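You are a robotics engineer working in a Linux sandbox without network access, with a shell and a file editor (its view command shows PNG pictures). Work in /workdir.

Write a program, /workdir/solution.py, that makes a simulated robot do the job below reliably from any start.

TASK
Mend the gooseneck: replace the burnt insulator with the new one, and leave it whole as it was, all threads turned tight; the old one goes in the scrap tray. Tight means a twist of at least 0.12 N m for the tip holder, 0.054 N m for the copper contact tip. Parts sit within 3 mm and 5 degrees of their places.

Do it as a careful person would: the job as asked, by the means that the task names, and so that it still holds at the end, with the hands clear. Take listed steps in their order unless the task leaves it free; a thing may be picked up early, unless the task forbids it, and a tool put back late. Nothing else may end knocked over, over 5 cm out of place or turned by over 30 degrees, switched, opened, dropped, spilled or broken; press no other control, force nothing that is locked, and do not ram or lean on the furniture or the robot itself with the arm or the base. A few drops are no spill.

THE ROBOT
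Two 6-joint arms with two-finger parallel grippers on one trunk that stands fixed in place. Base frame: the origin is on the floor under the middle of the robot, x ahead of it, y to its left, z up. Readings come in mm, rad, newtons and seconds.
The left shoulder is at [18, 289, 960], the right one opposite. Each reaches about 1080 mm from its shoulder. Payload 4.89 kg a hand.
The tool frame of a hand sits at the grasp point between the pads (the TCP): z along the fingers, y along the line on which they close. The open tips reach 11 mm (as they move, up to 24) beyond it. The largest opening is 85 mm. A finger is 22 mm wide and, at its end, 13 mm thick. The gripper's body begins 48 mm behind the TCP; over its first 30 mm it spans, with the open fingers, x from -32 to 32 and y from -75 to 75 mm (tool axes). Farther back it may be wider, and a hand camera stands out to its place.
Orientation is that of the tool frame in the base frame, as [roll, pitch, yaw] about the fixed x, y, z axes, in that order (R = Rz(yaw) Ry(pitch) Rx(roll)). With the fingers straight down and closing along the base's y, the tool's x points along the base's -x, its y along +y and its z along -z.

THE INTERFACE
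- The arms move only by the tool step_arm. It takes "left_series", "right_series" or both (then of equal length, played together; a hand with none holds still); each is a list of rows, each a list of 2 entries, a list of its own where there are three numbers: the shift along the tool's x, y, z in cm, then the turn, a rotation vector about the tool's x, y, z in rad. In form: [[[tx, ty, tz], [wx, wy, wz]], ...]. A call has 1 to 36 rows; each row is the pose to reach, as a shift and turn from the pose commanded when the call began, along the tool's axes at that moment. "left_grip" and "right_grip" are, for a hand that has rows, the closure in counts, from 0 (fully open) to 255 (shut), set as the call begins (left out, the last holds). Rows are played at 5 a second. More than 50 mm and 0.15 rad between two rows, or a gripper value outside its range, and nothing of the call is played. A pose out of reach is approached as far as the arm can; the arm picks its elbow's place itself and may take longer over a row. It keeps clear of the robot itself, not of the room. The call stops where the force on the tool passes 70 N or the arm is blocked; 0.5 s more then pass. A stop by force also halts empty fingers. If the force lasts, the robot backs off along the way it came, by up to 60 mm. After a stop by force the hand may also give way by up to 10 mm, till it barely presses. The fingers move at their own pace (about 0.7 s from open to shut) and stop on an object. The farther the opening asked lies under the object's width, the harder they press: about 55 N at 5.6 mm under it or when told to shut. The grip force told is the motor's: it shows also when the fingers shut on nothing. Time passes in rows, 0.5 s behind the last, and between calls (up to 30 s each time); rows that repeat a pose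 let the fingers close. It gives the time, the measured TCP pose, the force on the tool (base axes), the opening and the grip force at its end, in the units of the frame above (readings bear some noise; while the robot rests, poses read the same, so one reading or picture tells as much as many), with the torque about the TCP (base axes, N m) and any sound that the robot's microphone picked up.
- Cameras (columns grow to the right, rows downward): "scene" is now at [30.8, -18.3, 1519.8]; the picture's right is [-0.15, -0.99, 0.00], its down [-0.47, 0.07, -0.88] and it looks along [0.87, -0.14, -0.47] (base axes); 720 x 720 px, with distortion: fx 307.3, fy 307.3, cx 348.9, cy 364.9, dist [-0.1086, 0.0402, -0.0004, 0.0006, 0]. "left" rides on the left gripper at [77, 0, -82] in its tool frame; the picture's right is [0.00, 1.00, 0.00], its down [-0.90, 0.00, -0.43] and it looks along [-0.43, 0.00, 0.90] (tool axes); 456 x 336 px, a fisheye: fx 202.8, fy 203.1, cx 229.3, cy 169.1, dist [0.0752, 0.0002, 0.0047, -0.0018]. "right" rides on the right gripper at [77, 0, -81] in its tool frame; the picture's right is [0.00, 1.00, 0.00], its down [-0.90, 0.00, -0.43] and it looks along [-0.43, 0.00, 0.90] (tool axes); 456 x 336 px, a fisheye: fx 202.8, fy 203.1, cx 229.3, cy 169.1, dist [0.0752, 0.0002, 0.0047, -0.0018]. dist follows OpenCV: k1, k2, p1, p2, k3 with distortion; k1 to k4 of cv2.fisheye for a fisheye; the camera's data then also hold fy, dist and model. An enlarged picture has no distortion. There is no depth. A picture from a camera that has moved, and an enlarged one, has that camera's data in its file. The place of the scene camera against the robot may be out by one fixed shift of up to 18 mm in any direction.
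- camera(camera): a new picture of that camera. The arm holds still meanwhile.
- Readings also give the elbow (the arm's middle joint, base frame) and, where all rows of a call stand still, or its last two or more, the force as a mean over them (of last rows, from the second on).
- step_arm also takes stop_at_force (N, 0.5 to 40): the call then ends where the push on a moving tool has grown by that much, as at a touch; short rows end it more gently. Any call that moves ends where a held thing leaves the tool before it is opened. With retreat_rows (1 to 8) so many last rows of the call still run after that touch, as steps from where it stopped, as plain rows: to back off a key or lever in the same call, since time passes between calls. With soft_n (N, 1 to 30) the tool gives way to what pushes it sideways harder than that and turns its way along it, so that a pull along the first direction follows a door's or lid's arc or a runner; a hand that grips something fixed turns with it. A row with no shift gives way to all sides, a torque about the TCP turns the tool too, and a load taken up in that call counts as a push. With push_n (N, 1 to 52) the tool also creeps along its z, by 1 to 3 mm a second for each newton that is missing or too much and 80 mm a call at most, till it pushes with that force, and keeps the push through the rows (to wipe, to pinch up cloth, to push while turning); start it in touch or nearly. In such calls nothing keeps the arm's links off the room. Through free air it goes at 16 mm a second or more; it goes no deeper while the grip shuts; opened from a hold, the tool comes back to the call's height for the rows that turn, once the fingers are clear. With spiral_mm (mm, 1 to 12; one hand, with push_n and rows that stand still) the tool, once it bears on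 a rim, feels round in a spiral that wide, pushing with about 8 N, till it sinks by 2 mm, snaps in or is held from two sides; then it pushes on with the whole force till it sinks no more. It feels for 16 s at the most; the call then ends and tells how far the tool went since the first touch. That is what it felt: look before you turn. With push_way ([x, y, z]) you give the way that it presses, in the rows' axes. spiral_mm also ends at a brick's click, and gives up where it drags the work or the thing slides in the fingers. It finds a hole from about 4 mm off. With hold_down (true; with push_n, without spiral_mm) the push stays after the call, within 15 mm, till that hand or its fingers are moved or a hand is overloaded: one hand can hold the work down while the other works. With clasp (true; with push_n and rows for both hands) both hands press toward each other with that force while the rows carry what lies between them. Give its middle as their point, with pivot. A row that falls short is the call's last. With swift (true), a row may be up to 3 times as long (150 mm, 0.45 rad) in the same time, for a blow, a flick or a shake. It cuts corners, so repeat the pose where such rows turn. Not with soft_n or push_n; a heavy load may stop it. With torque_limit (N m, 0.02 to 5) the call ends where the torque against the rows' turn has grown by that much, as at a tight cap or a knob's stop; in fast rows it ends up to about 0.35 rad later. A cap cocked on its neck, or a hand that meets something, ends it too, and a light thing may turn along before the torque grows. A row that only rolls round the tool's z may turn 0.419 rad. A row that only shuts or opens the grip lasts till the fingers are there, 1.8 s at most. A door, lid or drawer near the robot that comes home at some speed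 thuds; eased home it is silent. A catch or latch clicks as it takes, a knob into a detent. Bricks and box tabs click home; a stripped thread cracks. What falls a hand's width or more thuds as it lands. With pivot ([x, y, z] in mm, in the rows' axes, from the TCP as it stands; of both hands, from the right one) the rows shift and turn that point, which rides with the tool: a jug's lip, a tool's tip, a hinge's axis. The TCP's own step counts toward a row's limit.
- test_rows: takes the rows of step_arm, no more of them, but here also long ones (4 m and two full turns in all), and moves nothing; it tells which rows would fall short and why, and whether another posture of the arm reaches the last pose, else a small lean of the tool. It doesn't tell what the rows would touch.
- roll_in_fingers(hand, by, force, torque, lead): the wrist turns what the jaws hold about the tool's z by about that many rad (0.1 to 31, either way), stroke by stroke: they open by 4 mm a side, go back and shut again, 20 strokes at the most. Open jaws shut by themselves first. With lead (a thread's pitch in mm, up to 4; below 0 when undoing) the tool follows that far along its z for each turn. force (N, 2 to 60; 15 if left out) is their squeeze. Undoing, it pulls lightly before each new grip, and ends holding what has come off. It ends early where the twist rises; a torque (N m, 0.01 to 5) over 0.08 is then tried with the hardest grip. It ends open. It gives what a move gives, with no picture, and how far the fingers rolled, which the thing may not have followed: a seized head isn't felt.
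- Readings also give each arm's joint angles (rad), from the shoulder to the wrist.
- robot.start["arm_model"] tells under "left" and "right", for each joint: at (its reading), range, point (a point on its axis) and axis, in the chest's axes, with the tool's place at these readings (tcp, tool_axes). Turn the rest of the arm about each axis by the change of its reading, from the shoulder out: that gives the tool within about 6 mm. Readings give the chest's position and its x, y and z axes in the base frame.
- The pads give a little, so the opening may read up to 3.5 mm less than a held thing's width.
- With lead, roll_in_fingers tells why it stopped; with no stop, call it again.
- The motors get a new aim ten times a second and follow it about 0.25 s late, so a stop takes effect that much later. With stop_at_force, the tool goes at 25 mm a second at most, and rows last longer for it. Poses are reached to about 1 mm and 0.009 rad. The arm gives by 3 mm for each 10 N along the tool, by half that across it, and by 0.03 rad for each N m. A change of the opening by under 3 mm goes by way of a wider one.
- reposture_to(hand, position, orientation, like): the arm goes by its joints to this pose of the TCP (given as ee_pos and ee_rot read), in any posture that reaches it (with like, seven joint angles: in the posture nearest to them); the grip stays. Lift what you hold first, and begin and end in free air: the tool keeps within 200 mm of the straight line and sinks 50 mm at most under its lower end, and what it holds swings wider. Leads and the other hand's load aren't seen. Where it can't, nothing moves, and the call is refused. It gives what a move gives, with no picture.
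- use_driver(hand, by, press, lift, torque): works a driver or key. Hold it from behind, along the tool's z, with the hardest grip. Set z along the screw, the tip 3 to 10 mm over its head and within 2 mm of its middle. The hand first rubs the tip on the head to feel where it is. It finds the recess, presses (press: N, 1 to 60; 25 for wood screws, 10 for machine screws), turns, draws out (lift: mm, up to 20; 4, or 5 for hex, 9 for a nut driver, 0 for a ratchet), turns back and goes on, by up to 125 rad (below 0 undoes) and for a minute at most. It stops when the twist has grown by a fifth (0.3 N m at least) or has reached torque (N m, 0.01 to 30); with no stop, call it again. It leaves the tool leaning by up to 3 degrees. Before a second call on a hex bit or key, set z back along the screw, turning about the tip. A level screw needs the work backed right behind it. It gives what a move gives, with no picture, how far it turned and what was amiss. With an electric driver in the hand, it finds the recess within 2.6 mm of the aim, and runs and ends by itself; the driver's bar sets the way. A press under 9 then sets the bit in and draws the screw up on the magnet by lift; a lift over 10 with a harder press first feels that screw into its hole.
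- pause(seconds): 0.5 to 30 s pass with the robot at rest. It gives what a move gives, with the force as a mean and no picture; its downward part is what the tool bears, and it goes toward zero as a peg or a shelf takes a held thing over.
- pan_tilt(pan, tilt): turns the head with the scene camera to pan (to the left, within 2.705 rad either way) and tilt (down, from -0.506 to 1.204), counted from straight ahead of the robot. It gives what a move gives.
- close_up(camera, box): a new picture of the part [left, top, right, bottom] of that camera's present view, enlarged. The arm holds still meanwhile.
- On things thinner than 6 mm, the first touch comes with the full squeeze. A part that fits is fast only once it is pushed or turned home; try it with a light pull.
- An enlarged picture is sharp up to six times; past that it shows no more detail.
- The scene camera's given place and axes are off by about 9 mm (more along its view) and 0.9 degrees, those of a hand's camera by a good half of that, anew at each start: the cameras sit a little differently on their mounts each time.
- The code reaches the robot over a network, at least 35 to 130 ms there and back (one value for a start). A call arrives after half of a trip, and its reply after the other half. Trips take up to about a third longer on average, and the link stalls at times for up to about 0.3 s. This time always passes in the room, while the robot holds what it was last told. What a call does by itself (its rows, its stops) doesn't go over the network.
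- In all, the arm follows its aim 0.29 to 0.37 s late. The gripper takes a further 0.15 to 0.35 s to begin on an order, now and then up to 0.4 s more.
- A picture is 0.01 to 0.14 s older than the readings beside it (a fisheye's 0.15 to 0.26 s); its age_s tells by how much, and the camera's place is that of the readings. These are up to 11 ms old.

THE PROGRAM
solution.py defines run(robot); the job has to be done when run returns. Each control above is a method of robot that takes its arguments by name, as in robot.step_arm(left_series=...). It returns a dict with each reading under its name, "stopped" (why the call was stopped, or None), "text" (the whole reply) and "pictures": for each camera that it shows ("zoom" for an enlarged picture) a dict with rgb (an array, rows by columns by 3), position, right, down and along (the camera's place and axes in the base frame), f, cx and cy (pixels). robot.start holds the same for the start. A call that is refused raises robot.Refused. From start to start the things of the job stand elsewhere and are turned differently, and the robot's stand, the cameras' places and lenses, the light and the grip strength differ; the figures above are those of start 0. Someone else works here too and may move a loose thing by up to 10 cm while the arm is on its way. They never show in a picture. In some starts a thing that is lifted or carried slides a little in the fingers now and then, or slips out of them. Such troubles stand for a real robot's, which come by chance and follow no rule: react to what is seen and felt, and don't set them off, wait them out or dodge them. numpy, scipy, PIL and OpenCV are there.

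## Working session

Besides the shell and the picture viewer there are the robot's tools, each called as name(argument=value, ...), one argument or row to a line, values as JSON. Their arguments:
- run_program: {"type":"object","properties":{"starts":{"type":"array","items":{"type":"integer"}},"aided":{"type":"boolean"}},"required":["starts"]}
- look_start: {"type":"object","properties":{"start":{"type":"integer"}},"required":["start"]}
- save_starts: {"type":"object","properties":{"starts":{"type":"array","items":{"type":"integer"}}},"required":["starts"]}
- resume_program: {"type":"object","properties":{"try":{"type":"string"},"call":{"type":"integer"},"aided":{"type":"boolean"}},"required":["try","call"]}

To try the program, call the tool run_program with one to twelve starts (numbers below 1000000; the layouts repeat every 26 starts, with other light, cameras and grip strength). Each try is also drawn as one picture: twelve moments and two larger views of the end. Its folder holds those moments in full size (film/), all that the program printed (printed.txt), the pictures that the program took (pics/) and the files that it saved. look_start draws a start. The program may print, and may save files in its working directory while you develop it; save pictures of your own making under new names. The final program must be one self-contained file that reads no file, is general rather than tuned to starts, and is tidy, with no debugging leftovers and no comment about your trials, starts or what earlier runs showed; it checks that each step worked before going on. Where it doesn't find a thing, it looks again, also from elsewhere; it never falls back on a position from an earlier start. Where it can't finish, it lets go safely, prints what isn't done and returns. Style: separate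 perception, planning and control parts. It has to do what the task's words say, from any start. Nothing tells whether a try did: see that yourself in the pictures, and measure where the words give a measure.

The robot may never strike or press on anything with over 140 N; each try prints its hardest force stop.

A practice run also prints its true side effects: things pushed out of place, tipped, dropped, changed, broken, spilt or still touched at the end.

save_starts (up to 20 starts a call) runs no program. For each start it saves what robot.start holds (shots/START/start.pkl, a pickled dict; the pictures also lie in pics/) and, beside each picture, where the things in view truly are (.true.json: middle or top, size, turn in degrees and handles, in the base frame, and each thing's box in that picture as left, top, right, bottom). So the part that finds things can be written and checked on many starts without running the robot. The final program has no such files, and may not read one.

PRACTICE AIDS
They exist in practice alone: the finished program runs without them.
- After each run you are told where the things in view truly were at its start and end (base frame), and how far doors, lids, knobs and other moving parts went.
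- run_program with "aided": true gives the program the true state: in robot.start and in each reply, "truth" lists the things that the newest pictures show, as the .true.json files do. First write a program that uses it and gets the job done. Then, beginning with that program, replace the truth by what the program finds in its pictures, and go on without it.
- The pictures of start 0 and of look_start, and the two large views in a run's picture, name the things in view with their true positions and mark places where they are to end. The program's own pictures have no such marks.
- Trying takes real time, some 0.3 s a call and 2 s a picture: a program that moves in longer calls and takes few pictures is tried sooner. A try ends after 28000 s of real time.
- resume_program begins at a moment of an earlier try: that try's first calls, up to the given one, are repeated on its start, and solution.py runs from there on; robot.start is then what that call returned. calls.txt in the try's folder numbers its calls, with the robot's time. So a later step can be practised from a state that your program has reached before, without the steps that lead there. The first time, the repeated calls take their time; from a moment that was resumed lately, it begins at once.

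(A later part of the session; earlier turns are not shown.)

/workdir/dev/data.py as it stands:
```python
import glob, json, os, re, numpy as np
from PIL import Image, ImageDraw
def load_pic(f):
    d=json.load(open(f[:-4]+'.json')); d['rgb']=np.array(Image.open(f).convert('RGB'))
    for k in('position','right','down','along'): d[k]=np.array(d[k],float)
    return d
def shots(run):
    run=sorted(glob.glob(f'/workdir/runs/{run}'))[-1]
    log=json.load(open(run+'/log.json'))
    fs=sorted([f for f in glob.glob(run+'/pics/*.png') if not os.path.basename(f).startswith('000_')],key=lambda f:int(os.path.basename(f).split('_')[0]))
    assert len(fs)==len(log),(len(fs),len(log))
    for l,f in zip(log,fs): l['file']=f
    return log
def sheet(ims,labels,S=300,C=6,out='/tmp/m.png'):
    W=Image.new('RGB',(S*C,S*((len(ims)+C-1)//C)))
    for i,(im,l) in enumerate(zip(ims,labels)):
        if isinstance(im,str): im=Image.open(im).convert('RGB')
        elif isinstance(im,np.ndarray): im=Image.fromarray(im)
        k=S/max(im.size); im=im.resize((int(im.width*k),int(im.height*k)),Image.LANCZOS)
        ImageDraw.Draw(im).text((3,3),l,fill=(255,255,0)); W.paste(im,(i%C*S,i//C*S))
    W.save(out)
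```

```bash
cd /workdir/dev; cat src/4_planning.py
```

```text
# ----------------------------------------------------------------------------
# Planning
# ----------------------------------------------------------------------------

HOVER = 45.0        # height over the bench at which the hand passes small things
WRIST_ROLL = 2.9    # how far the wrist may roll either way
FLAT = math.pi / 3  # from one spanner flat to the next
LEANS = np.arange(-16, 10) * 0.07   # less far towards the camera, which would meet the bench


class Room:
    """What is known of the bench and of where each thing is."""

    def __init__(self):
        self.neck = self.map = self.leaflet = None
        self.fixtures = {}      # the poses of the block and the tray, by their shapes
        self.places = {}        # the poses of the parts

    def set_neck(self, neck):
        self.neck = neck
        self.places.update({part: self.seat(part) for part in (BURNT, *OVER_INSULATOR)})

    def seat(self, part, rise=0.0):
        return self.neck.shifted(UP * (part.seat + rise))

    def rise(self, part, pose):
        """How far above its seat the part is when in that pose."""
        return pose.origin[2] - self.seat(part).origin[2]

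    def on_neck(self, part):
        pose = self.places.get(part)
        return (pose is not None and apart(pose.origin, self.neck.origin) < 6
                and -10 < self.rise(part, pose) < part.mouth - part.seat + 1)

    def in_tray(self, part):
        middle = self.fixtures[TRAY].to_local(self.places[part].to_world(part.shape.middle))
        return TRAY.covers(middle, -10) and middle[2] < TRAY.height

    def grounded(self, points):
        """The points, dropped on to what is under them."""
        points = np.array(points, float)
        points[..., 2] = self.neck.origin[2]
        poses = {PLATE: self.neck, **self.fixtures}
        for shape, height in ((PLATE, PLATE_TOP), (BLOCK, BLOCK.height), (TRAY, TRAY_FLOOR)):
            if shape in poses:
                points[..., 2] += height * shape.covers(poses[shape].to_local(points))
        return points

    def other_parts(self, part):
        """Points on the surfaces of all parts that are off the neck, but this one."""
        skins = [pose.to_world(other.shape.skin) for other, pose in self.places.items()
                 if other is not part and not self.on_neck(other)]
        return np.concatenate([np.zeros((0, 3)), *skins])

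    def obstacles(self, without=None):
        """Points on the surfaces of everything that stands on the bench."""
        clouds = [self.neck.to_world(BARE_NECK)]
        clouds += [pose.to_world(shape.skin) for shape, pose in self.fixtures.items()]
        clouds += [pose.to_world(part.shape.skin) for part, pose in self.places.items() if part is not without]
        clouds += [self.leaflet.to_world(LEAFLET)] if self.leaflet else []
        return np.concatenate(clouds)

    def open_ground(self, part, points):
        """Those of the points, grounded, where the part could have come to rest."""
        points = self.grounded(points)
        possible = self.map.inland[self.map.index(points)] > -4
        if self.leaflet:
            behind, along, _ = self.leaflet.to_local(points).T
            possible &= (behind < 5) | (abs(along) > 230)
        return points[possible & (distances(points, self.other_parts(part)) > 4)]

    def free_spots(self, part):
        """Spots with room round them to stand the part on, those near the neck first."""
        spots = self.open_ground(part, self.map.cells[::3, ::3][self.map.elbow_room[::3, ::3] > 40])
        for other, pose in self.places.items():
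            if other is not part and not self.on_neck(other):
                spots = spots[apart(spots, pose.to_world(other.shape.middle)) > (125 if NOZZLE in (part, other) else 65)]
        near_edge = np.maximum(0, 120 - self.map.inland[self.map.index(spots)])
        return spots[np.argsort(apart(spots, self.neck.origin) + 3 * near_edge)]

    def search_spots(self, around):
        """Spots that cover the bench, each with a turn of the hand to look from; the nearest first."""
        spots = self.neck.origin + lattice(np.arange(-110, 260, 170), span(520, 170), [0])
        looks = [(spot, side) for spot in (self.grounded(around), *spots) for side in (0.0, 1.8, -1.8)]
        return sorted(looks, key=lambda look: apart(look[0], around) + 140 * abs(look[1]) + 100 * (look[1] < 0))


def distances(points, cloud):
    """The level distance from each point to the nearest point of a cloud."""
    return KDTree(cloud[:, :2]).query(points[:, :2])[0] if len(cloud) else np.full(len(points), np.inf)


@dataclass(frozen=True)
class Load:
    """A part in the fingers."""

    part: Part
    hold: Pose          # its pose in the tool frame
    square: bool        # whether it was taken standing, so that the fingers are clear of its foot

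    @property
    def standing_lean(self):
        """The lean of the hand at which the part is upright."""
        return math.atan2(-self.hold.axis[0], -self.hold.axis[2])

    @property
    def resting_lean(self):
        """The lean at which it is put down: upright, or on its side if it is held upside down."""
        lean = self.standing_lean
        return lean if abs(lean) < 1.9 else lean - math.copysign(math.pi / 2, lean)

    def standing(self, foot, yaw):
        return Stance.carrying(self.hold.origin, foot, yaw, self.standing_lean)

    def resting(self, spot, yaw):
        """The stance at which the part or a fingertip touches the ground at that spot."""
        stance = Stance.carrying(self.hold.to_world(self.part.shape.middle), spot, yaw, self.resting_lean)
        points = [*self.hold.to_world(self.part.shape.skin), (PAD, 0, FINGERTIP), (-PAD, 0, FINGERTIP)]
        return stance.shifted(UP * (spot[2] - stance.pose.to_world(points)[:, 2].min()))


@dataclass(frozen=True)
class Grasp:
    hover: Stance
    stance: Stance
    opening: float
    load: Load


def lift_over(part):
    """How far the hand rises from a part on the bench to be clear of it."""
    return max(HOVER, part.shape.length - part.grip + 14)


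def gripping(part, pose, yaw, lean, ground):
    """The stance that takes a part in that pose, and the load that it makes."""
    standing = pose.axis[2] > 0.75
    corner = PAD * abs(math.sin(lean))
    point = pose.to_world(UP * (part.grip + corner)) if standing else pose.to_world(UP * part.waist) - 5 * UP
    point[2] = max(point[2], ground + corner + 1.2)
    stance = Stance.carrying(UP * FINGERTIP, point, yaw, lean)
    return stance, Load(part, stance.pose.inverse() @ pose, pose.axis[2] > 0.995)


class Planner:
    """Chooses stances and routes for one arm."""

    TO_WRIST, WRIST_LINK, SIDE_STEP, WRIST_RADIUS, STRETCH = 242.0, 100.0, 134.0, 62.0, 814.0

    def __init__(self, room, shoulder):
        self.room, self.shoulder = room, shoulder
        self.inward = -math.copysign(1, shoulder[1])

    def ahead(self, point):
        """The heading of the arm when its wrist is over that point."""
        way = point - self.shoulder
        side_step = self.SIDE_STEP / max(apart(point, self.shoulder), self.SIDE_STEP)
        return math.atan2(way[1], way[0]) - self.inward * math.asin(side_step)

    def roll_left(self, stance, way):
        """How far the upright hand can still turn to the left (way 1) or to the right (way -1)."""
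        return WRIST_ROLL - way * (stance.yaw - self.ahead(stance.position))

    def wrist_joints(self, stance):
        """The middles of the three wrist joints, or None if the stance is out of reach."""
        tool = stance.pose
        last = tool.origin - self.TO_WRIST * tool.axis
        heading = self.ahead(last)
        across = np.array([-math.sin(heading), math.cos(heading), 0])
        link = unit(np.cross(tool.axis, across))
        middle = last - self.WRIST_LINK * link
        roll = stance.yaw - heading
        roll += wrapped(math.atan2(-link @ tool.axes[:, 1], -link @ tool.axes[:, 0]) - roll)
        planar = middle - self.inward * self.SIDE_STEP * across
        if np.linalg.norm(planar - self.shoulder) < self.STRETCH and abs(roll) < WRIST_ROLL + 0.08:
            return np.array([last, middle, planar])
        return None

    def clearance(self, stance, opening, cloud, load=None):
        """How far hand, wrist and load stay from the obstacles and the bench; negative out of reach."""
        joints, tool, bench = self.wrist_joints(stance), stance.pose, self.room.neck.origin[2]
        if joints is None:
            return -99.0
        boxes = np.concatenate([finger_boxes(opening), BODY_BOXES])
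        padding = np.array([2.5, 3] + [6] * (len(boxes) - 2))
        local = tool.to_local(cloud)
        local[:, 1] = abs(local[:, 1])
        local = local[(abs(local + 80 * UP) < (140, 115, 160)).all(1), None]
        outside = np.maximum(0, np.maximum(boxes[:, 0] - local, local - boxes[:, 1]))
        lowest = tool.origin[2] + (boxes * tool.axes[2]).min(1).sum(1)
        gaps = [(np.linalg.norm(outside, axis=2) - padding).min(initial=30), (lowest[1:] - padding[1:]).min() - bench,
                np.linalg.norm(cloud[::3, None] - joints, axis=2).min() - self.WRIST_RADIUS,
                joints[:, 2].min() - self.WRIST_RADIUS - bench]
        if load:
            shape, (x, y, z) = load.part.shape, (tool @ load.hold).to_local(cloud).T
            beside, beyond = np.hypot(x, y) - shape.radius, abs(z - shape.length / 2) - shape.length / 2
            gaps.append(np.hypot(np.maximum(0, beside), np.maximum(0, beyond)).min() - 0.5)
        return min(gaps)

    def passable(self, start, end, opening, cloud, margin):
        """Whether a short straight move of the hand keeps that margin."""
        shares = (0, 1, 0.5, 0.25, 0.75)
        return all(self.clearance(start.toward(end, share), opening, cloud) >= margin for share in shares)

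    def yaws(self, point):
        """The yaws that the wrist allows over a point, the easiest first."""
        return self.ahead(point) + np.array(sorted(span(WRIST_ROLL, math.pi / 12), key=abs))

    def route(self, start, goal, opening, load):
        """The stops of a low, short way that keeps clear of everything known."""
        cloud, bench = self.room.obstacles(load and load.part), self.room.neck.origin[2]
        ends = [(end, self.clearance(end, opening, cloud, load)) for end in (start, goal)]

        def slack(stops, worst):
            least = 0.0
            for here, there in itertools.pairwise(stops):
                distance, angle = here.gap(there)
                for share in np.linspace(1, 0, int((distance + 100 * angle) / 12) + 1, endpoint=False):
                    stance = here.toward(there, share)
                    wanted = min(20, *(max(gap, 0) + 0.15 * stance.gap(end)[0] - 1 for end, gap in ends))
                    gap = self.clearance(stance, opening, cloud, load)
                    least = min(least, gap - wanted if gap > min(0, ends[0][1] - 0.1) else -math.inf)
                    if least <= worst:
                        return least
            return least

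        best, best_slack = None, -math.inf
        for back, detour, height in itertools.product((0, 90), (0, 90, 180), bench + np.arange(0, 400, 20)):
            first, last = (end.shifted(-back * end.pose.axis) for end in (start, goal))
            high = [first.no_lower_than(height), last.no_lower_than(height)]
            middle = high[0].toward(high[1], 0.5)
            middle = middle.shifted(detour * unit((self.shoulder - middle.position) * (1, 1, 0)))
            stops = [start, first, high[0], *([middle] if detour else []), high[1], last, goal]
            found = slack(stops, best_slack)
            if found > best_slack:
                best, best_slack = stops, found
            if found == 0:
                break
        if best is None:
            raise Trouble("there is no clear way for the arm")
        return [there for here, there in itertools.pairwise(best) if max(here.gap(there)) > 1e-3]

    def lookout(self, point, distance, side=0.0, lean=0.0, size=20.0, opening=WIDE_OPEN):
        """A stance that aims the hand at a thing of that size with nothing in the camera's way, or None."""
        cloud = self.room.obstacles()
        screens, yaw = cloud[np.linalg.norm(cloud - point, axis=1) > size], self.ahead(point) + side
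        attitudes = sorted(itertools.product(self.yaws(point), LEANS[abs(LEANS) < 0.7]),
                           key=lambda attitude: abs(attitude[0] - yaw) + 3 * abs(attitude[1] - lean))
        for attitude in attitudes:
            stance = Stance.carrying(UP * distance, point, *attitude)
            if self.clearance(stance, opening, cloud) > 10:
                sight = unit(stance.pose.to_world(CAMERA) - point)
                depth = np.maximum(0, (screens - point) @ sight)
                if np.linalg.norm(screens - point - depth[:, None] * sight, axis=1).min() > 9:
                    return stance
        return None

    def _grips(self, part, pose):
        """Every (strain, stance, load) from which the part could be turned upright, or on the way to it."""
        middle = pose.to_world(part.shape.middle)
        ground = max(self.room.grounded(middle)[2], pose.to_world(part.shape.skin)[:, 2].min() - 4)
        flipped = pose @ Pose(2 * part.shape.middle, turn((math.pi, 0, 0)))
        yaws = self.yaws(middle)
        if abs(pose.axis[2]) < 0.995:
            yaws = math.atan2(pose.axis[1], pose.axis[0]) + math.pi * np.arange(-2, 3)
        for way_up, yaw, lean in itertools.product([pose, flipped] if part.two_way else [pose], yaws, LEANS):
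            stance, load = gripping(part, way_up, yaw, lean, ground)
            upside_down = way_up.axis[2] < -0.75
            if LEANS[0] <= load.resting_lean <= LEANS[-1] + 0.05 and upside_down == (abs(load.standing_lean) > 1.9):
                strain = sum((angle / (0.6 if angle > 0 else 1.0)) ** 2 for angle in (lean, load.resting_lean))
                strain += 8 * abs(lean - part.lean) * load.square + 20 * upside_down
                yield strain + 0.1 * abs(yaw - self.ahead(middle)), stance, load

    def grasp(self, part, pose):
        """How to take a part that rests in that pose, or None."""
        cloud, grips = self.room.obstacles(part), sorted(self._grips(part, pose), key=lambda grip: grip[0])
        for margin, play, straight_down in ((3, 18, True), (0, 12, True), (0, 12, False), (-2, 7, False)):
            for _, stance, load in grips:
                way = UP if straight_down else -stance.pose.axis
                hover = stance.shifted(way / way[2] * lift_over(part))
                if self.passable(stance, hover, part.width + play, cloud, margin):
                    return Grasp(hover, stance, part.width + play, load)
        return None

    def neck_grasp(self, part, pose):
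        """How to take a part that sits on the neck, with the wrist ready to undo a thread."""
        yaw = self.ahead(pose.origin)
        if part.tight:
            yaw += (self.room.neck.yaw + part.flats - yaw + WRIST_ROLL) % FLAT - WRIST_ROLL
        stance, load = gripping(part, pose, yaw, part.lean, -math.inf)
        return Grasp(self.over_neck(load, yaw), stance, part.width + 12, load)

    def over_neck(self, load, yaw):
        """The stance at which both the load and, had they let go of it, the fingers are clear of the neck."""
        part = load.part
        rise = max(part.mouth - part.seat + 10, part.shape.length - part.grip + 5)
        return load.standing(self.room.seat(part, rise).origin, yaw)

    def fitting_yaw(self, load):
        """The yaw at which the load, as it is held, can be fitted to the neck, or None."""
        part, neck = load.part, self.room.neck.origin
        if not load.square or part.tight and (abs(load.standing_lean) > 0.04 or abs(load.hold.origin[0]) > 2):
            return None
        cloud = self.room.obstacles(part)
        cloud = cloud[apart(cloud, neck) > 15]
        for yaw in [self.ahead(neck) + WRIST_ROLL - 0.1] if part.tight else self.yaws(neck):
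            seated = load.standing(self.room.seat(part).origin, yaw)
            if self.passable(seated, self.over_neck(load, yaw), part.width + 12, cloud, 0):
                return yaw
        return None

    def setting_yaw(self, load, spot, margin=3.0):
        """The yaw at which the load can be put down on that spot, or None."""
        cloud, part = self.room.obstacles(load.part), load.part
        for yaw in self.yaws(spot):
            stance = load.resting(spot, yaw)
            if self.passable(stance, stance.shifted(UP * lift_over(part)), part.width + 14, cloud, margin):
                return yaw
        return None

    def takes_easily(self, part, spot):
        """Whether a part that stood on that spot could be taken just as it is best held."""
        cloud = self.room.obstacles(part)
        stances = (gripping(part, Pose(spot), yaw, part.lean, spot[2])[0] for yaw in self.yaws(spot)[:13])
        return any(self.passable(stance, stance.shifted(UP * (lift_over(part) + 20)), part.width + 18, cloud, 12)
                   for stance in stances)

    def parking(self, load, taker):
        """A spot and a yaw to put the load down at, from where the planner `taker` can take it."""
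        for spot in self.room.free_spots(load.part):
            if taker.takes_easily(load.part, spot):
                yaw = self.setting_yaw(load, spot)
                if yaw is not None:
                    return spot, yaw
        raise Trouble("there is no free spot on the bench")
```

```bash
cd /workdir/dev; cat src/5_control.py
```

```text
# ----------------------------------------------------------------------------
# Control
# ----------------------------------------------------------------------------

class Link:
    """The robot and its latest readings."""

    def __init__(self, robot):
        self.robot, self.readings = robot, dict(robot.start)
        self.at_rest = True

    def call(self, name, **arguments):
        try:
            reply = getattr(self.robot, name)(**arguments)
        except self.robot.Refused as refusal:
            raise Trouble(f"the robot refused: {refusal}") from refusal
        self.readings.update(reply)
        self.at_rest = name != "step_arm"
        return reply


class Arm:
    """One arm with its gripper and its camera."""

    STILL = (np.zeros(3), np.zeros(3))

    def __init__(self, link, side, room):
        self.link, self.side, self.load = link, side, None
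        start = link.robot.start
        shoulder = start["chest position"] + np.dot(start["arm_model"][side]["point"][0], start["chest axes"])
        self.planner, self.eye = Planner(room, shoulder), Eye(start["pictures"][side], self.tool)
        self.rest = Stance(shoulder + (400, 0, 210), 0.0)
        self._resync()

    def read(self, name):
        return self.link.readings[f"{self.side}_{name}"]

    @property
    def tool(self):
        return Pose(self.read("ee_pos"), Rotation.from_euler("xyz", self.read("ee_rot")).as_matrix())

    @property
    def opening(self):
        return self.read("opening")

    @property
    def holding(self):
        return self.opening > 3 and self.read("gripper_force") > 5

    @property
    def carried(self):
        """The pose of the load."""
        return self.tool @ self.load.hold

    def _resync(self):
        """Take the measured pose as the commanded one, as the robot does after a stop."""
        self.commanded, joints = self.tool, self.read("joint angles")
        x, y, z = self.commanded.axes.T
        roughly = self.planner.inward * (joints[0] - joints[6])
        yaw = roughly + wrapped(math.atan2(-y[0], y[1]) - roughly)
        self.aim = Stance(self.commanded.origin, yaw, math.atan2(-x[2], -z[2]))

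    def _play(self, rows, end, expected_stop=None, **options):
        """Play rows that lead to the stance `end`; True if they ended early in the expected way."""
        series = [[(np.asarray(shift) / 10).tolist(), np.asarray(twist).tolist()] for shift, twist in rows]
        stop = self.link.call("step_arm", **{f"{self.side}_series": series}, **options)["stopped"]
        self.aim, self.commanded = end, end.pose
        if stop or "soft_n" in options or "push_n" in options:
            self._resync()
        if self.load and not self.holding:
            raise Trouble("it slipped out of the fingers")
        if stop and (expected_stop is None or expected_stop not in stop):
            raise Trouble(stop)
        return bool(stop)

    def _follow(self, stances, **options):
        steps = [self.commanded.inverse() @ stance.pose for stance in stances]
        rows = [(step.origin, Rotation.from_matrix(step.axes).as_rotvec()) for step in steps]
        return self._play(rows, stances[-1], "as much as was asked", **options)

    def move(self, goal, pace=40.0, **options):
        """Go straight to a stance at `pace` mm a row, slowing at the end; True if a touch ended the move."""
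        distance, angle = self.aim.gap(goal)
        longest = 1 / max(1, distance / pace, angle / 0.13)
        shares, step = [1.0], min(longest, 3 / max(3, distance))
        while shares[0] - step > 1e-6:
            shares.insert(0, shares[0] - step)
            step = min(longest, 2.2 * step)
        stances = [self.aim.toward(goal, share) for share in shares]
        return any(self._follow(stances[k:k + 22], **options) for k in range(0, len(stances), 22))

    def travel(self, goal, opening=None):
        """Go to a stance round everything that is known, the empty fingers at that opening."""
        if opening is not None and not self.load and abs(opening - self.opening) > 3:
            self.set_fingers(opening)
        for stop in self.planner.route(self.aim, goal, self.opening, self.load):
            self.move(stop, 20 if self.load else 40)

    def settle(self, goal):
        """Take out the last error of position."""
        for gain in (1, 0.7, 0.7, 0.7):
            error = self.tool.origin - goal.position
            if abs(error).max() < 0.6:
                return
            self._follow([self.aim.shifted(-gain * error)])

    def descend(self, goal):
        """Move down into a narrow place, making sure that nothing is met."""
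        if self.move(goal, 6, stop_at_force=5):
            raise Trouble("the hand met something on its way down")
        self.settle(goal)

    def touch_down(self, stance, doubt=4.0):
        """Lower the hand until it feels the ground that is expected at that stance; False if it does not."""
        return (self.move(stance.shifted(UP * doubt), 6, stop_at_force=3)
                or self.move(stance.shifted(-UP * doubt), 1.2, stop_at_force=2.5))

    def press(self, force):
        """Push straight down with that force, feeling round for the way in."""
        way = (self.commanded.axes.T @ -UP).tolist()
        self._play([self.STILL] * 3, self.aim, "", push_n=force, spiral_mm=3, push_way=way)

    def roll(self, angle, rise=0.0, rate=0.41, **options):
        """Turn the upright hand to the left by that angle as it rises; True if a twist ended the move."""
        shares = np.linspace(0, 1, math.ceil(abs(angle) / rate) + 1)[1:]
        end = Stance(self.aim.position + UP * rise, self.aim.yaw + angle, self.aim.lean)
        return self._play([(-UP * rise * share, -UP * angle * share) for share in shares], end,
                          "the torque grew", **options)

    def twist(self):
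        """The mean twist with which the hand turns to the right."""
        return np.mean([self.link.call("pause", seconds=0.5)[f"{self.side}_torque"][2] for _ in range(5)])

    def comes_free(self):
        """Pull lightly at the load; it is left raised a little if it follows."""
        start, height = self.aim, self.tool.origin[2]
        if not self.move(start.shifted(UP * 6), 1.5, stop_at_force=5) and self.tool.origin[2] > height + 4:
            return True
        self.move(start)
        return False

    def set_fingers(self, opening):
        counts = int(np.clip(round((WIDE_OPEN - opening) * 3), 0, 255))
        self._follow([self.aim], **{f"{self.side}_grip": counts})

    def take_hold(self, load):
        part = load.part
        self.set_fingers(0 if part.tight else part.width - 7)
        if not self.holding or self.opening > 1.17 * part.width + 1.5:
            raise Trouble("the fingers did not close on it")
        self.load = load

    def release(self, play=12.0):
        part, self.load = self.load.part, None
        self.set_fingers(part.width + play)

    def look(self, points=None):
        """A wide picture, or one enlarged round these points."""
        if not self.link.at_rest:
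            self.link.call("pause", seconds=0.5)
        if points is None:
            picture = self.link.call("camera", camera=self.side)["pictures"][self.side]
        else:
            box = self.eye.box_round(points, self.tool)
            picture = self.link.call("close_up", camera=self.side, box=box)["pictures"]["zoom"]
        return View(picture, self.eye, self.tool, self.opening)

    def check_hold(self):
        """See whether the load has slid in the fingers, and allow for it."""
        part, skin = self.load.part, self.carried.to_world(self.load.part.shape.skin)
        view = self.look(np.concatenate([skin, skin - UP * min(part.shape.length / 2, 30)]))
        self.load = replace(self.load, hold=find_in_hand(view, part, self.load.hold))


def surroundings(point, half):
    return point + lattice((-half, half), (-half, half), [0])


class Scout:
    """Moves the cameras about to keep the knowledge of the room true."""

    SURVEY_PLACES = ((600, -330, 1150), (620, -130, 1130), (560, 40, 1180), (560, -520, 1180), (450, -250, 1280))
    SIDES_AND_LEANS = ((0, 0.6), (1.6, 0.35), (2.6, -0.35), (0, 0.15), (-1.5, 0.35), (-2.6, -0.2))

    def __init__(self, room, right, left):
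        self.room, self.right, self.left = room, right, left

    def use(self, arm):
        """Make way for an arm by sending the other one to rest."""
        other = self.left if arm is self.right else self.right
        if other.aim.gap(other.rest)[0] > 20:
            other.travel(other.rest)
        return arm

    def survey(self):
        """Find the neck, calibrate both cameras on it, and map the bench."""
        self.left.move(self.left.rest)
        wide = self._find_neck()
        self._chart(wide)
        views = self._views_of_neck(self.right, 165, self.SIDES_AND_LEANS, wide)
        self._calibrate(views, (10, 10, 15, 0.05))
        self._feel_neck_height()
        self._calibrate(views, (3, 3, 0.1, 0.02))
        views = self._views_of_neck(self.use(self.left), 230, ((0, 0.6), (1.2, 0.35), (-1.2, 0.35)), wide)
        self._calibrate(views, (1e-3, 1e-3, 1e-3, 1e-5))
        self._chart(wide)
        if len(self.room.fixtures) < 2:
            raise Trouble("the block or the scrap tray is not in sight")

    def _find_neck(self):
        wide = []
        for place in self.SURVEY_PLACES:
            self.right.move(Stance(np.array(place, float), 0.0, 0.1))
            wide.append(self.right.look())
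            for spot in blue_spots(wide[-1], wide[:-1]):
                neck = find_neck(self.right.look(surroundings(spot, 170)), spot)
                if neck:
                    self.room.set_neck(neck)
                    return wide
        raise Trouble("the neck is not in sight")

    def _chart(self, wide):
        room = self.room
        room.map = BenchMap(wide, room.neck)
        room.leaflet = room.map.leaflet()
        for shape, rough in ((BLOCK, room.map.block()), (TRAY, room.map.tray())):
            if rough:
                room.fixtures[shape] = rough

    def _views_of_neck(self, arm, distance, sides_and_leans, wide):
        """Enlarged views of the neck from several sides; a wide view from each is added to `wide`."""
        views, neck = [], self.room.neck
        for side, lean in sides_and_leans:
            stance = arm.planner.lookout(neck.origin + 100 * UP, distance, side, lean, size=250)
            if stance:
                arm.travel(stance, WIDE_OPEN)
                views.append(arm.look(neck.to_world(WHOLE_NECK.skin)))
                wide.append(arm.look())
        return views

    def _calibrate(self, views, neck_spread):
        neck = calibrate(views, self.room.neck, neck_spread) if views else None
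        if neck is None:
            raise Trouble("the neck's outline does not fit the pictures")
        self.room.set_neck(neck)

    def _feel_neck_height(self):
        """Touch the nozzle's top with shut fingers, as pictures tell its height least well."""
        arm, top = self.right, self.room.seat(NOZZLE, NOZZLE.shape.length).origin
        touching = Stance(top + FINGERTIP * UP, arm.planner.ahead(top))
        arm.travel(touching.shifted(UP * 8), 0)
        if arm.touch_down(touching, 6):
            self.room.set_neck(self.room.neck.shifted(UP * (arm.tool.origin - touching.position)[2]))
        arm.move(touching.shifted(UP * 8))

    def find_fixture(self, arm, shape):
        """Look where the block or the tray is now."""
        guess = self.room.fixtures[shape]
        for distance, doubt, side in ((120, 40, 0.0), (250, 120, 0.0), (250, 120, 1.6)):
            stance = arm.planner.lookout(guess.origin, distance, side, size=90)
            if stance:
                arm.travel(stance)
                view = arm.look(surroundings(guess.origin, shape.half.max() + doubt))
                pose = find_fixture([view], shape, guess, doubt)
                if pose:
                    self.room.fixtures[shape] = pose
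                    return pose
        raise Lost("the block or the scrap tray is not where it was")

    def see(self, arm, part, doubt):
        """Look from where the hand is, at a part that should be near its known place."""
        guess = self.room.places[part]
        skin = guess.to_world(part.shape.skin)
        view = arm.look(np.concatenate([skin + corner for corner in surroundings(0, doubt)]))
        pose, fit = find_near([view], part, guess, doubt)
        if fit < SEEN * (1 if pose.axis[2] > 0.99 else 0.75):
            raise Trouble("it is not where it was")
        self.room.places[part] = pose
        return pose

    def see_on_neck(self, part, from_here=False):
        """Whether the part is on the neck, seen from up to three sides; notes how high it sits."""
        arm, seat, views = self.right, self.room.seat(part), []
        room_above = part.mouth - part.seat + 3
        skin = seat.to_world(part.shape.skin)
        for side in ([None] if from_here else []) + [0.0, 1.2, -1.2]:
            if side is not None:
                top = seat.origin + UP * part.shape.length
                stance = arm.planner.lookout(top, 75, side, 0.42, size=100, opening=50)
                if stance is None:
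                    continue
                arm.travel(stance, 50)
            views.append(arm.look(np.concatenate([skin, skin + UP * min(room_above, 35)])))
            rise, fit = find_on_axis(views, part, seat, room_above)
            if fit > SEEN + 0.05 and (abs(rise) < 2 or len(views) > 1):
                self.room.places[part] = self.room.seat(part, rise if rise > 2 else 0.0)
                return True
        return False

    def search(self, part):
        """Look for a part, first where it was last known and then farther and from other sides."""
        room, arm = self.room, self.use(self.right)
        last = room.places.pop(part, None) or room.map.white_spot() or room.neck
        if apart(last.origin, room.neck.origin) < 50 and room.rise(part, last) > -10 and self.see_on_neck(part):
            return
        for spot, side in room.search_spots(last.origin):
            ground = room.open_ground(part, spot + lattice(span(104, 2), span(104, 2), [0]))
            stance = arm.planner.lookout(spot, 230, side, size=130) if len(ground) > 1000 else None
            if stance:
                arm.travel(stance, WIDE_OPEN)
                view = arm.look(surroundings(spot, 125))
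                plain = ground[view.sees(ground) & room.map.plain[room.map.index(ground)]]
                wood = np.median(view.colours(plain if len(plain) else ground), 0)
                guesses = candidates([view], part, ground, (0, math.pi / 2, math.pi))
                pose, fit = best_fit([view], part, [pose for pose in guesses if has_tint(view, part, pose, wood)])
                if fit > SEEN * 0.75 and self._confirm(part, pose.to_world(part.shape.middle)):
                    return
        raise Lost(f"the {part.name} is nowhere to be seen")

    def _confirm(self, part, middle):
        """Take a close look from two sides at something that may be the part."""
        arm, views, size = self.right, [], part.shape.length / 2 + 20
        for side in (-0.9, 0.9):
            stance = arm.planner.lookout(middle, 80 + size, side, 0.15, size=size, opening=60)
            if stance:
                arm.travel(stance, 60)
                views.append(arm.look(surroundings(middle, size + 10)))
        ground = self.room.open_ground(part, middle + lattice(span(18, 2), span(18, 2), [0]))
        if not views:
            return False
        ground = np.concatenate([ground, ground + UP * 7, ground + UP * 14])
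        pose, fit = best_fit(views, part, candidates(views, part, ground, np.radians((0, 20, 70, 90, 110, 180))))
        if fit > SEEN:
            self.room.places[part] = pose
        return fit > SEEN
```

```bash
cd /workdir/dev; cat src/6_job.py; cat lib.py
```

```text
# ----------------------------------------------------------------------------
# The job
# ----------------------------------------------------------------------------

class Job:
    """The steps of the repair.  Each starts from wherever its part is known to be."""

    ATTEMPTS = 7

    def __init__(self, robot):
        link, self.room = Link(robot), Room()
        self.right, self.left = Arm(link, "right", self.room), Arm(link, "left", self.room)
        self.scout = Scout(self.room, self.right, self.left)

    def run(self):
        steps = [("look over the bench", self.look_round, NEW)]
        steps += [(f"take off the {part.name}", self.strip, part) for part in (*OVER_INSULATOR[::-1], BURNT)]
        steps += [(f"fit the {part.name}", self.fit, part) for part in (NEW, *OVER_INSULATOR)]
        steps += [(f"scrap the {BURNT.name}", self.scrap, BURNT)]
        try:
            while steps:
                self.persist(*steps[0])
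                steps.pop(0)
            print("Done: the neck is whole and tight, and the burnt insulator is in the scrap tray.")
        except Lost as reason:
            print(f"Stopped: {reason}. Not done: {'; '.join(title for title, _, _ in steps)}.")
        finally:
            self.withdraw()

    def persist(self, title, step, part):
        """Do a step; after trouble, free the hands, find the part and do it again."""
        for attempt in range(self.ATTEMPTS):
            try:
                if attempt and step != self.look_round:
                    self.free_hands()
                    self.scout.search(part)
                return step(part)
            except Trouble as trouble:
                print(f"While trying to {title}: {trouble}.")
        raise Lost(f"could not {title}")

    def free_hands(self):
        """Leave any load in a safe place and lift the hands clear."""
        room = self.room
        for arm in (self.right, self.left):
            if arm.aim.gap(arm.rest)[0] < 20:
                continue
            if arm.load:
                part = arm.load.part
                room.places[part] = arm.carried
                if room.on_neck(part) or not arm.holding:
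                    arm.release()
            elif arm.holding or arm.opening < 30:
                arm.set_fingers(arm.opening + 14)
            self.lift_clear(arm)
            if arm.load:
                self.park(arm)

    def lift_clear(self, arm):
        """Raise the hand out of whatever it is close to, as far as it reaches."""
        cloud = self.room.obstacles(arm.load and arm.load.part)
        lowest = arm.aim.no_lower_than(self.room.neck.origin[2] + HOVER + FINGERTIP)
        lifts = [lowest.shifted(UP * rise) for rise in range(0, 120, 5)]
        arm.move(max(lifts, key=lambda lift: min(12, arm.planner.clearance(lift, arm.opening, cloud, arm.load))), 10)

    def withdraw(self):
        try:
            if self.room.neck:
                self.free_hands()
                for arm in (self.right, self.left):
                    arm.travel(arm.rest)
        except (Trouble, Lost) as reason:
            print(f"The hands could not be withdrawn: {reason}.")

    # The steps

    def look_round(self, part):
        self.scout.survey()
        self.scout.search(part)

    def strip(self, part):
        if not self.room.on_neck(part):
            return
        arm = self.scout.use(self.right)
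        grasp = self.take_on_neck(part)
        if part.tight:
            self.unscrew(part)
        arm.move(arm.planner.over_neck(grasp.load, arm.aim.yaw), 5, soft_n=2.5)
        self.park(arm)

    def fit(self, part):
        room, arm = self.room, self.right
        if not room.on_neck(part):
            yaw = self.fetch(arm, part, arm.planner.fitting_yaw)
            self.bring_over(arm, room.seat(part, part.mouth - part.seat).origin, yaw)
        elif part.tight or room.rise(part, room.places[part]) > 0:
            self.take_on_neck(part)
        if arm.load:
            self.push_home(arm, room.seat(part, THREAD if part.tight else 0).origin[2], part.mouth - part.seat)
            if part.tight:
                self.screw_home(part)
            seated, _ = gripping(part, room.seat(part), arm.aim.yaw, arm.aim.lean, -math.inf)
            room.places[part] = room.seat(part)
            arm.release()
            arm.move(arm.aim.no_lower_than(arm.planner.over_neck(_, seated.yaw).position[2]), 12)
        if not self.scout.see_on_neck(part, from_here=True) or room.rise(part, room.places[part]) > 0:
            raise Trouble("it is not seen on its seat")

    def scrap(self, part):
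        if self.room.in_tray(part):
            return
        arm = self.tray_arm()
        self.fetch(arm, part, lambda load: self.tray_yaw(arm, load))
        self.scout.find_fixture(arm, TRAY)
        yaw = self.tray_yaw(arm, arm.load)
        if yaw is None:
            raise Trouble("the hand does not fit into the tray")
        self.set_down(arm, self.room.grounded(self.room.fixtures[TRAY].origin), yaw)
        if not self.room.in_tray(part):
            raise Trouble("it is not in the tray")

    # Taking and putting down

    def tray_arm(self):
        """The arm that has the shorter way to the tray."""
        tray = self.room.fixtures[TRAY].origin
        return min((self.right, self.left), key=lambda arm: apart(tray, arm.planner.shoulder))

    def tray_yaw(self, arm, load):
        return arm.planner.setting_yaw(load, self.room.grounded(self.room.fixtures[TRAY].origin), 0)

    def take_on_neck(self, part):
        arm = self.scout.use(self.right)
        grasp = arm.planner.neck_grasp(part, self.room.places[part])
        arm.travel(grasp.hover, grasp.opening)
        arm.descend(grasp.stance)
        arm.take_hold(grasp.load)
        return grasp

    def fetch(self, arm, part, plan):
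        """Get the part into the arm's hand, held so that `plan` has a yaw for it, and return that yaw.

        A part that lies, or stands awkwardly or too far off, is first stood on a free spot.
        """
        for _ in range(4):
            helper = self.left if arm is self.right else self.right
            picker = arm if arm.planner.grasp(part, self.room.places[part]) else helper
            self.pick_up(self.scout.use(picker), part)
            yaw = plan(arm.load) if picker is arm else None
            if yaw is not None:
                return yaw
            self.park(picker)
        raise Trouble("no good hold on it is found")

    def pick_up(self, arm, part):
        """Take a resting part, looking at it from above and again just before the fingers close."""
        for looks in itertools.count():
            grasp = arm.planner.grasp(part, self.room.places[part])
            if grasp is None:
                raise Trouble("the fingers cannot get at it")
            distance, angle = arm.aim.gap(grasp.hover)
            arm.travel(grasp.hover, grasp.opening)
            if looks > 2 or looks and distance < 6 and angle < 0.3:
                break
            self.scout.see(arm, part, 10)
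        arm.descend(grasp.stance)
        planned = self.room.places[part].to_world(part.shape.middle)
        error = self.scout.see(arm, part, 4).to_world(part.shape.middle) - planned
        arm.settle(grasp.stance.shifted(error * (1, 1, 0)))
        arm.take_hold(grasp.load)
        arm.move(grasp.hover.shifted(error), 8)

    def park(self, arm):
        """Stand the load on the bench, or in the block if it cannot stand alone."""
        load = arm.load
        if load.part is TIP and self.stand_in_block(arm):
            return
        taker = self.tray_arm() if load.part is BURNT else self.right
        self.set_down(arm, *arm.planner.parking(load, taker.planner))

    def set_down(self, arm, spot, yaw):
        part = arm.load.part
        arm.travel(arm.load.resting(spot, yaw).shifted(UP * HOVER))
        arm.check_hold()
        stance = arm.load.resting(spot, yaw)
        arm.move(stance.no_lower_than(arm.aim.position[2]))
        if not arm.touch_down(stance):
            raise Trouble("the ground was not felt under it")
        self.leave(arm, part)

    def leave(self, arm, part):
        """Let go of a part that has been put down, and see that it stays."""
        pose = arm.carried
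        lowest = pose.to_world(part.shape.skin)[:, 2].min() + (TIP.shape.hexagon[0] if part is TIP else 0)
        self.room.places[part] = pose.shifted(UP * (self.room.grounded(pose.origin)[2] - lowest))
        arm.release(14)
        arm.move(arm.aim.shifted(UP * lift_over(part)), 10)
        self.scout.see(arm, part, 6)

    def stand_in_block(self, arm):
        """Put the contact tip into a hole of the block; False if the hand can reach none."""
        block = self.scout.find_fixture(arm, BLOCK)
        for hole in BLOCK_HOLES:
            mouth = block.to_world((*hole, BLOCK.height))
            yaw = arm.planner.setting_yaw(arm.load, mouth - 5 * UP, 0)
            if yaw is not None:
                self.bring_over(arm, mouth, yaw)
                self.push_home(arm, mouth[2] - 5, 5)
                self.leave(arm, TIP)
                return True
        return False

    # Fitting

    def bring_over(self, arm, mouth, yaw):
        """Bring the load's foot just over a mouth, checking the hold on the way."""
        aside = 45 * unit((arm.planner.shoulder - mouth) * (1, 1, 0)) + UP * max(
            12, self.room.neck.origin[2] + HOVER - mouth[2])
        arm.travel(arm.load.standing(mouth + aside, yaw))
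        arm.check_hold()
        arm.travel(arm.load.standing(mouth + 10 * UP, yaw))
        arm.check_hold()
        arm.move(arm.load.standing(mouth + 10 * UP, yaw))
        arm.descend(arm.load.standing(mouth + 4 * UP, yaw))

    def push_home(self, arm, height, way_out):
        """Press the load down until its foot is at that height; if it jams, draw it out again."""
        for _ in range(4):
            arm.press(arm.load.part.push)
            if arm.carried.origin[2] < height + 2.2:
                return
        arm.move(arm.aim.shifted(UP * (height + way_out + 10 - arm.carried.origin[2])), 5, soft_n=2.5)
        raise Trouble("it does not go home")

    def stroke(self, way, rise, **options):
        """Turn a threaded part as far as the wrist goes; gives its new rise and whether a twist stopped it."""
        arm, yaw = self.right, self.right.aim.yaw
        angle = way * arm.planner.roll_left(arm.aim, way)
        lead = 0.0 if "push_n" in options else max(angle * PITCH / math.tau, -rise)
        stopped = abs(angle) > 0.05 and arm.roll(angle, lead, **options)
        return max(0.0, rise + (arm.aim.yaw - yaw) * PITCH / math.tau), stopped

    def grip_anew(self, part, way, rise):
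        """Let go of a threaded part, turn back by whole flats and take hold of it again."""
        arm = self.right
        self.room.places[part] = self.room.seat(part, rise)
        arm.release(10)
        arm.roll(-way * FLAT * (arm.planner.roll_left(arm.aim, -way) // FLAT))
        stance, load = gripping(part, self.room.places[part], arm.aim.yaw, 0.0, -math.inf)
        arm.settle(stance)
        arm.take_hold(load)

    def unscrew(self, part):
        rise = self.room.rise(part, self.room.places[part])
        for _ in range(9):
            rise, _ = self.stroke(1, min(rise, THREAD))
            if rise > THREAD - 1.2 and self.right.comes_free():
                return
            self.grip_anew(part, 1, min(rise, THREAD))
        raise Trouble("it does not come off its thread")

    def screw_home(self, part):
        arm, turning = self.right, {"rate": 0.17, "torque_limit": 0.06 + part.tight / 2}
        rise = min(THREAD, self.room.rise(part, arm.carried))
        rise, snug = self.stroke(-1, rise, push_n=part.push, **turning)
        if rise > 2.5 and arm.comes_free():
            arm.move(arm.planner.over_neck(arm.load, arm.aim.yaw), 5)
            raise Trouble("its thread has not caught")
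        for _ in range(9):
            if not snug or arm.planner.roll_left(arm.aim, -1) < 0.5:
                self.grip_anew(part, -1, rise)
            if snug and self.tighten(part):
                return
            rise, snug = self.stroke(-1, rise, **turning)
        raise Trouble("it does not turn tight")

    def tighten(self, part):
        """Turn on in small steps until the twist is ample or the flats begin to prise the fingers open."""
        arm, twists = self.right, []
        for _ in range(8):
            arm.roll(-0.06, rate=0.03)
            twists.append(arm.twist())
            if twists[-1] > part.tight + 0.08 or arm.opening > 1.11 * part.width:
                break
        return max(twists) > 1.12 * part.tight


def run(robot):
    Job(robot).run()
import glob,sys,time,pickle,types
src=''.join(open(f).read() for f in sorted(glob.glob('/workdir/dev/src/*.py')))
open('/tmp/sol.py','w').write(src)
exec(compile(src,'/tmp/sol.py','exec'))
from data import *
np.set_printoptions(precision=2,suppress=True,linewidth=170)
def tool_of(p,rot): return Pose(p,Rotation.from_euler('xyz',rot).as_matrix())
def eye_of(L,side='right'):
    l=[l for l in L if l.get('side')==side and 'zoom' not in l['file']][0]
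    return Eye(load_pic(l['file']),tool_of(l['p'],l['rot']))
def view(l,eye):
    pic=load_pic(l['file']); v=View(pic,eye,tool_of(l['p'],l['rot']),l['opening']); v.raw=pic['rgb']; return v
def truth(l,name): return [t for t in l['truth'] if name in t['name']][0]
KEY={'nozzle':NOZZLE,'copper':TIP,'diffuser':DIFFUSER,'holder':HOLDER,'sleeve':SLEEVE,'green':SEAL,'burnt':BURNT,'new':NEW}
def draw(v,shape=None,pose=None,S=1,cloud=None):
    im=cv2.resize(np.uint8(getattr(v,'raw',v.rgb)),None,fx=S,fy=S,interpolation=cv2.INTER_CUBIC)
    if shape is not None:
        _,pix,nor=v.outline(shape,pose); d=np.linalg.norm(v.to_edges(pix,nor),axis=1)
        for p,e in zip(pix,d): cv2.circle(im,tuple(int(round(x)) for x in (p+.5)*S-.5),S,(0,255,0) if e<2 else (255,0,0),-1)
    if cloud is not None:
        for p in v.project(cloud): cv2.circle(im,tuple(int(round(x)) for x in np.clip((p+.5)*S-.5,-99,9999)),S,(255,0,255),-1)
    return im
RUNS=[r.split('/')[-1] for r in sorted(glob.glob('/workdir/runs/01[34]*'))]
```

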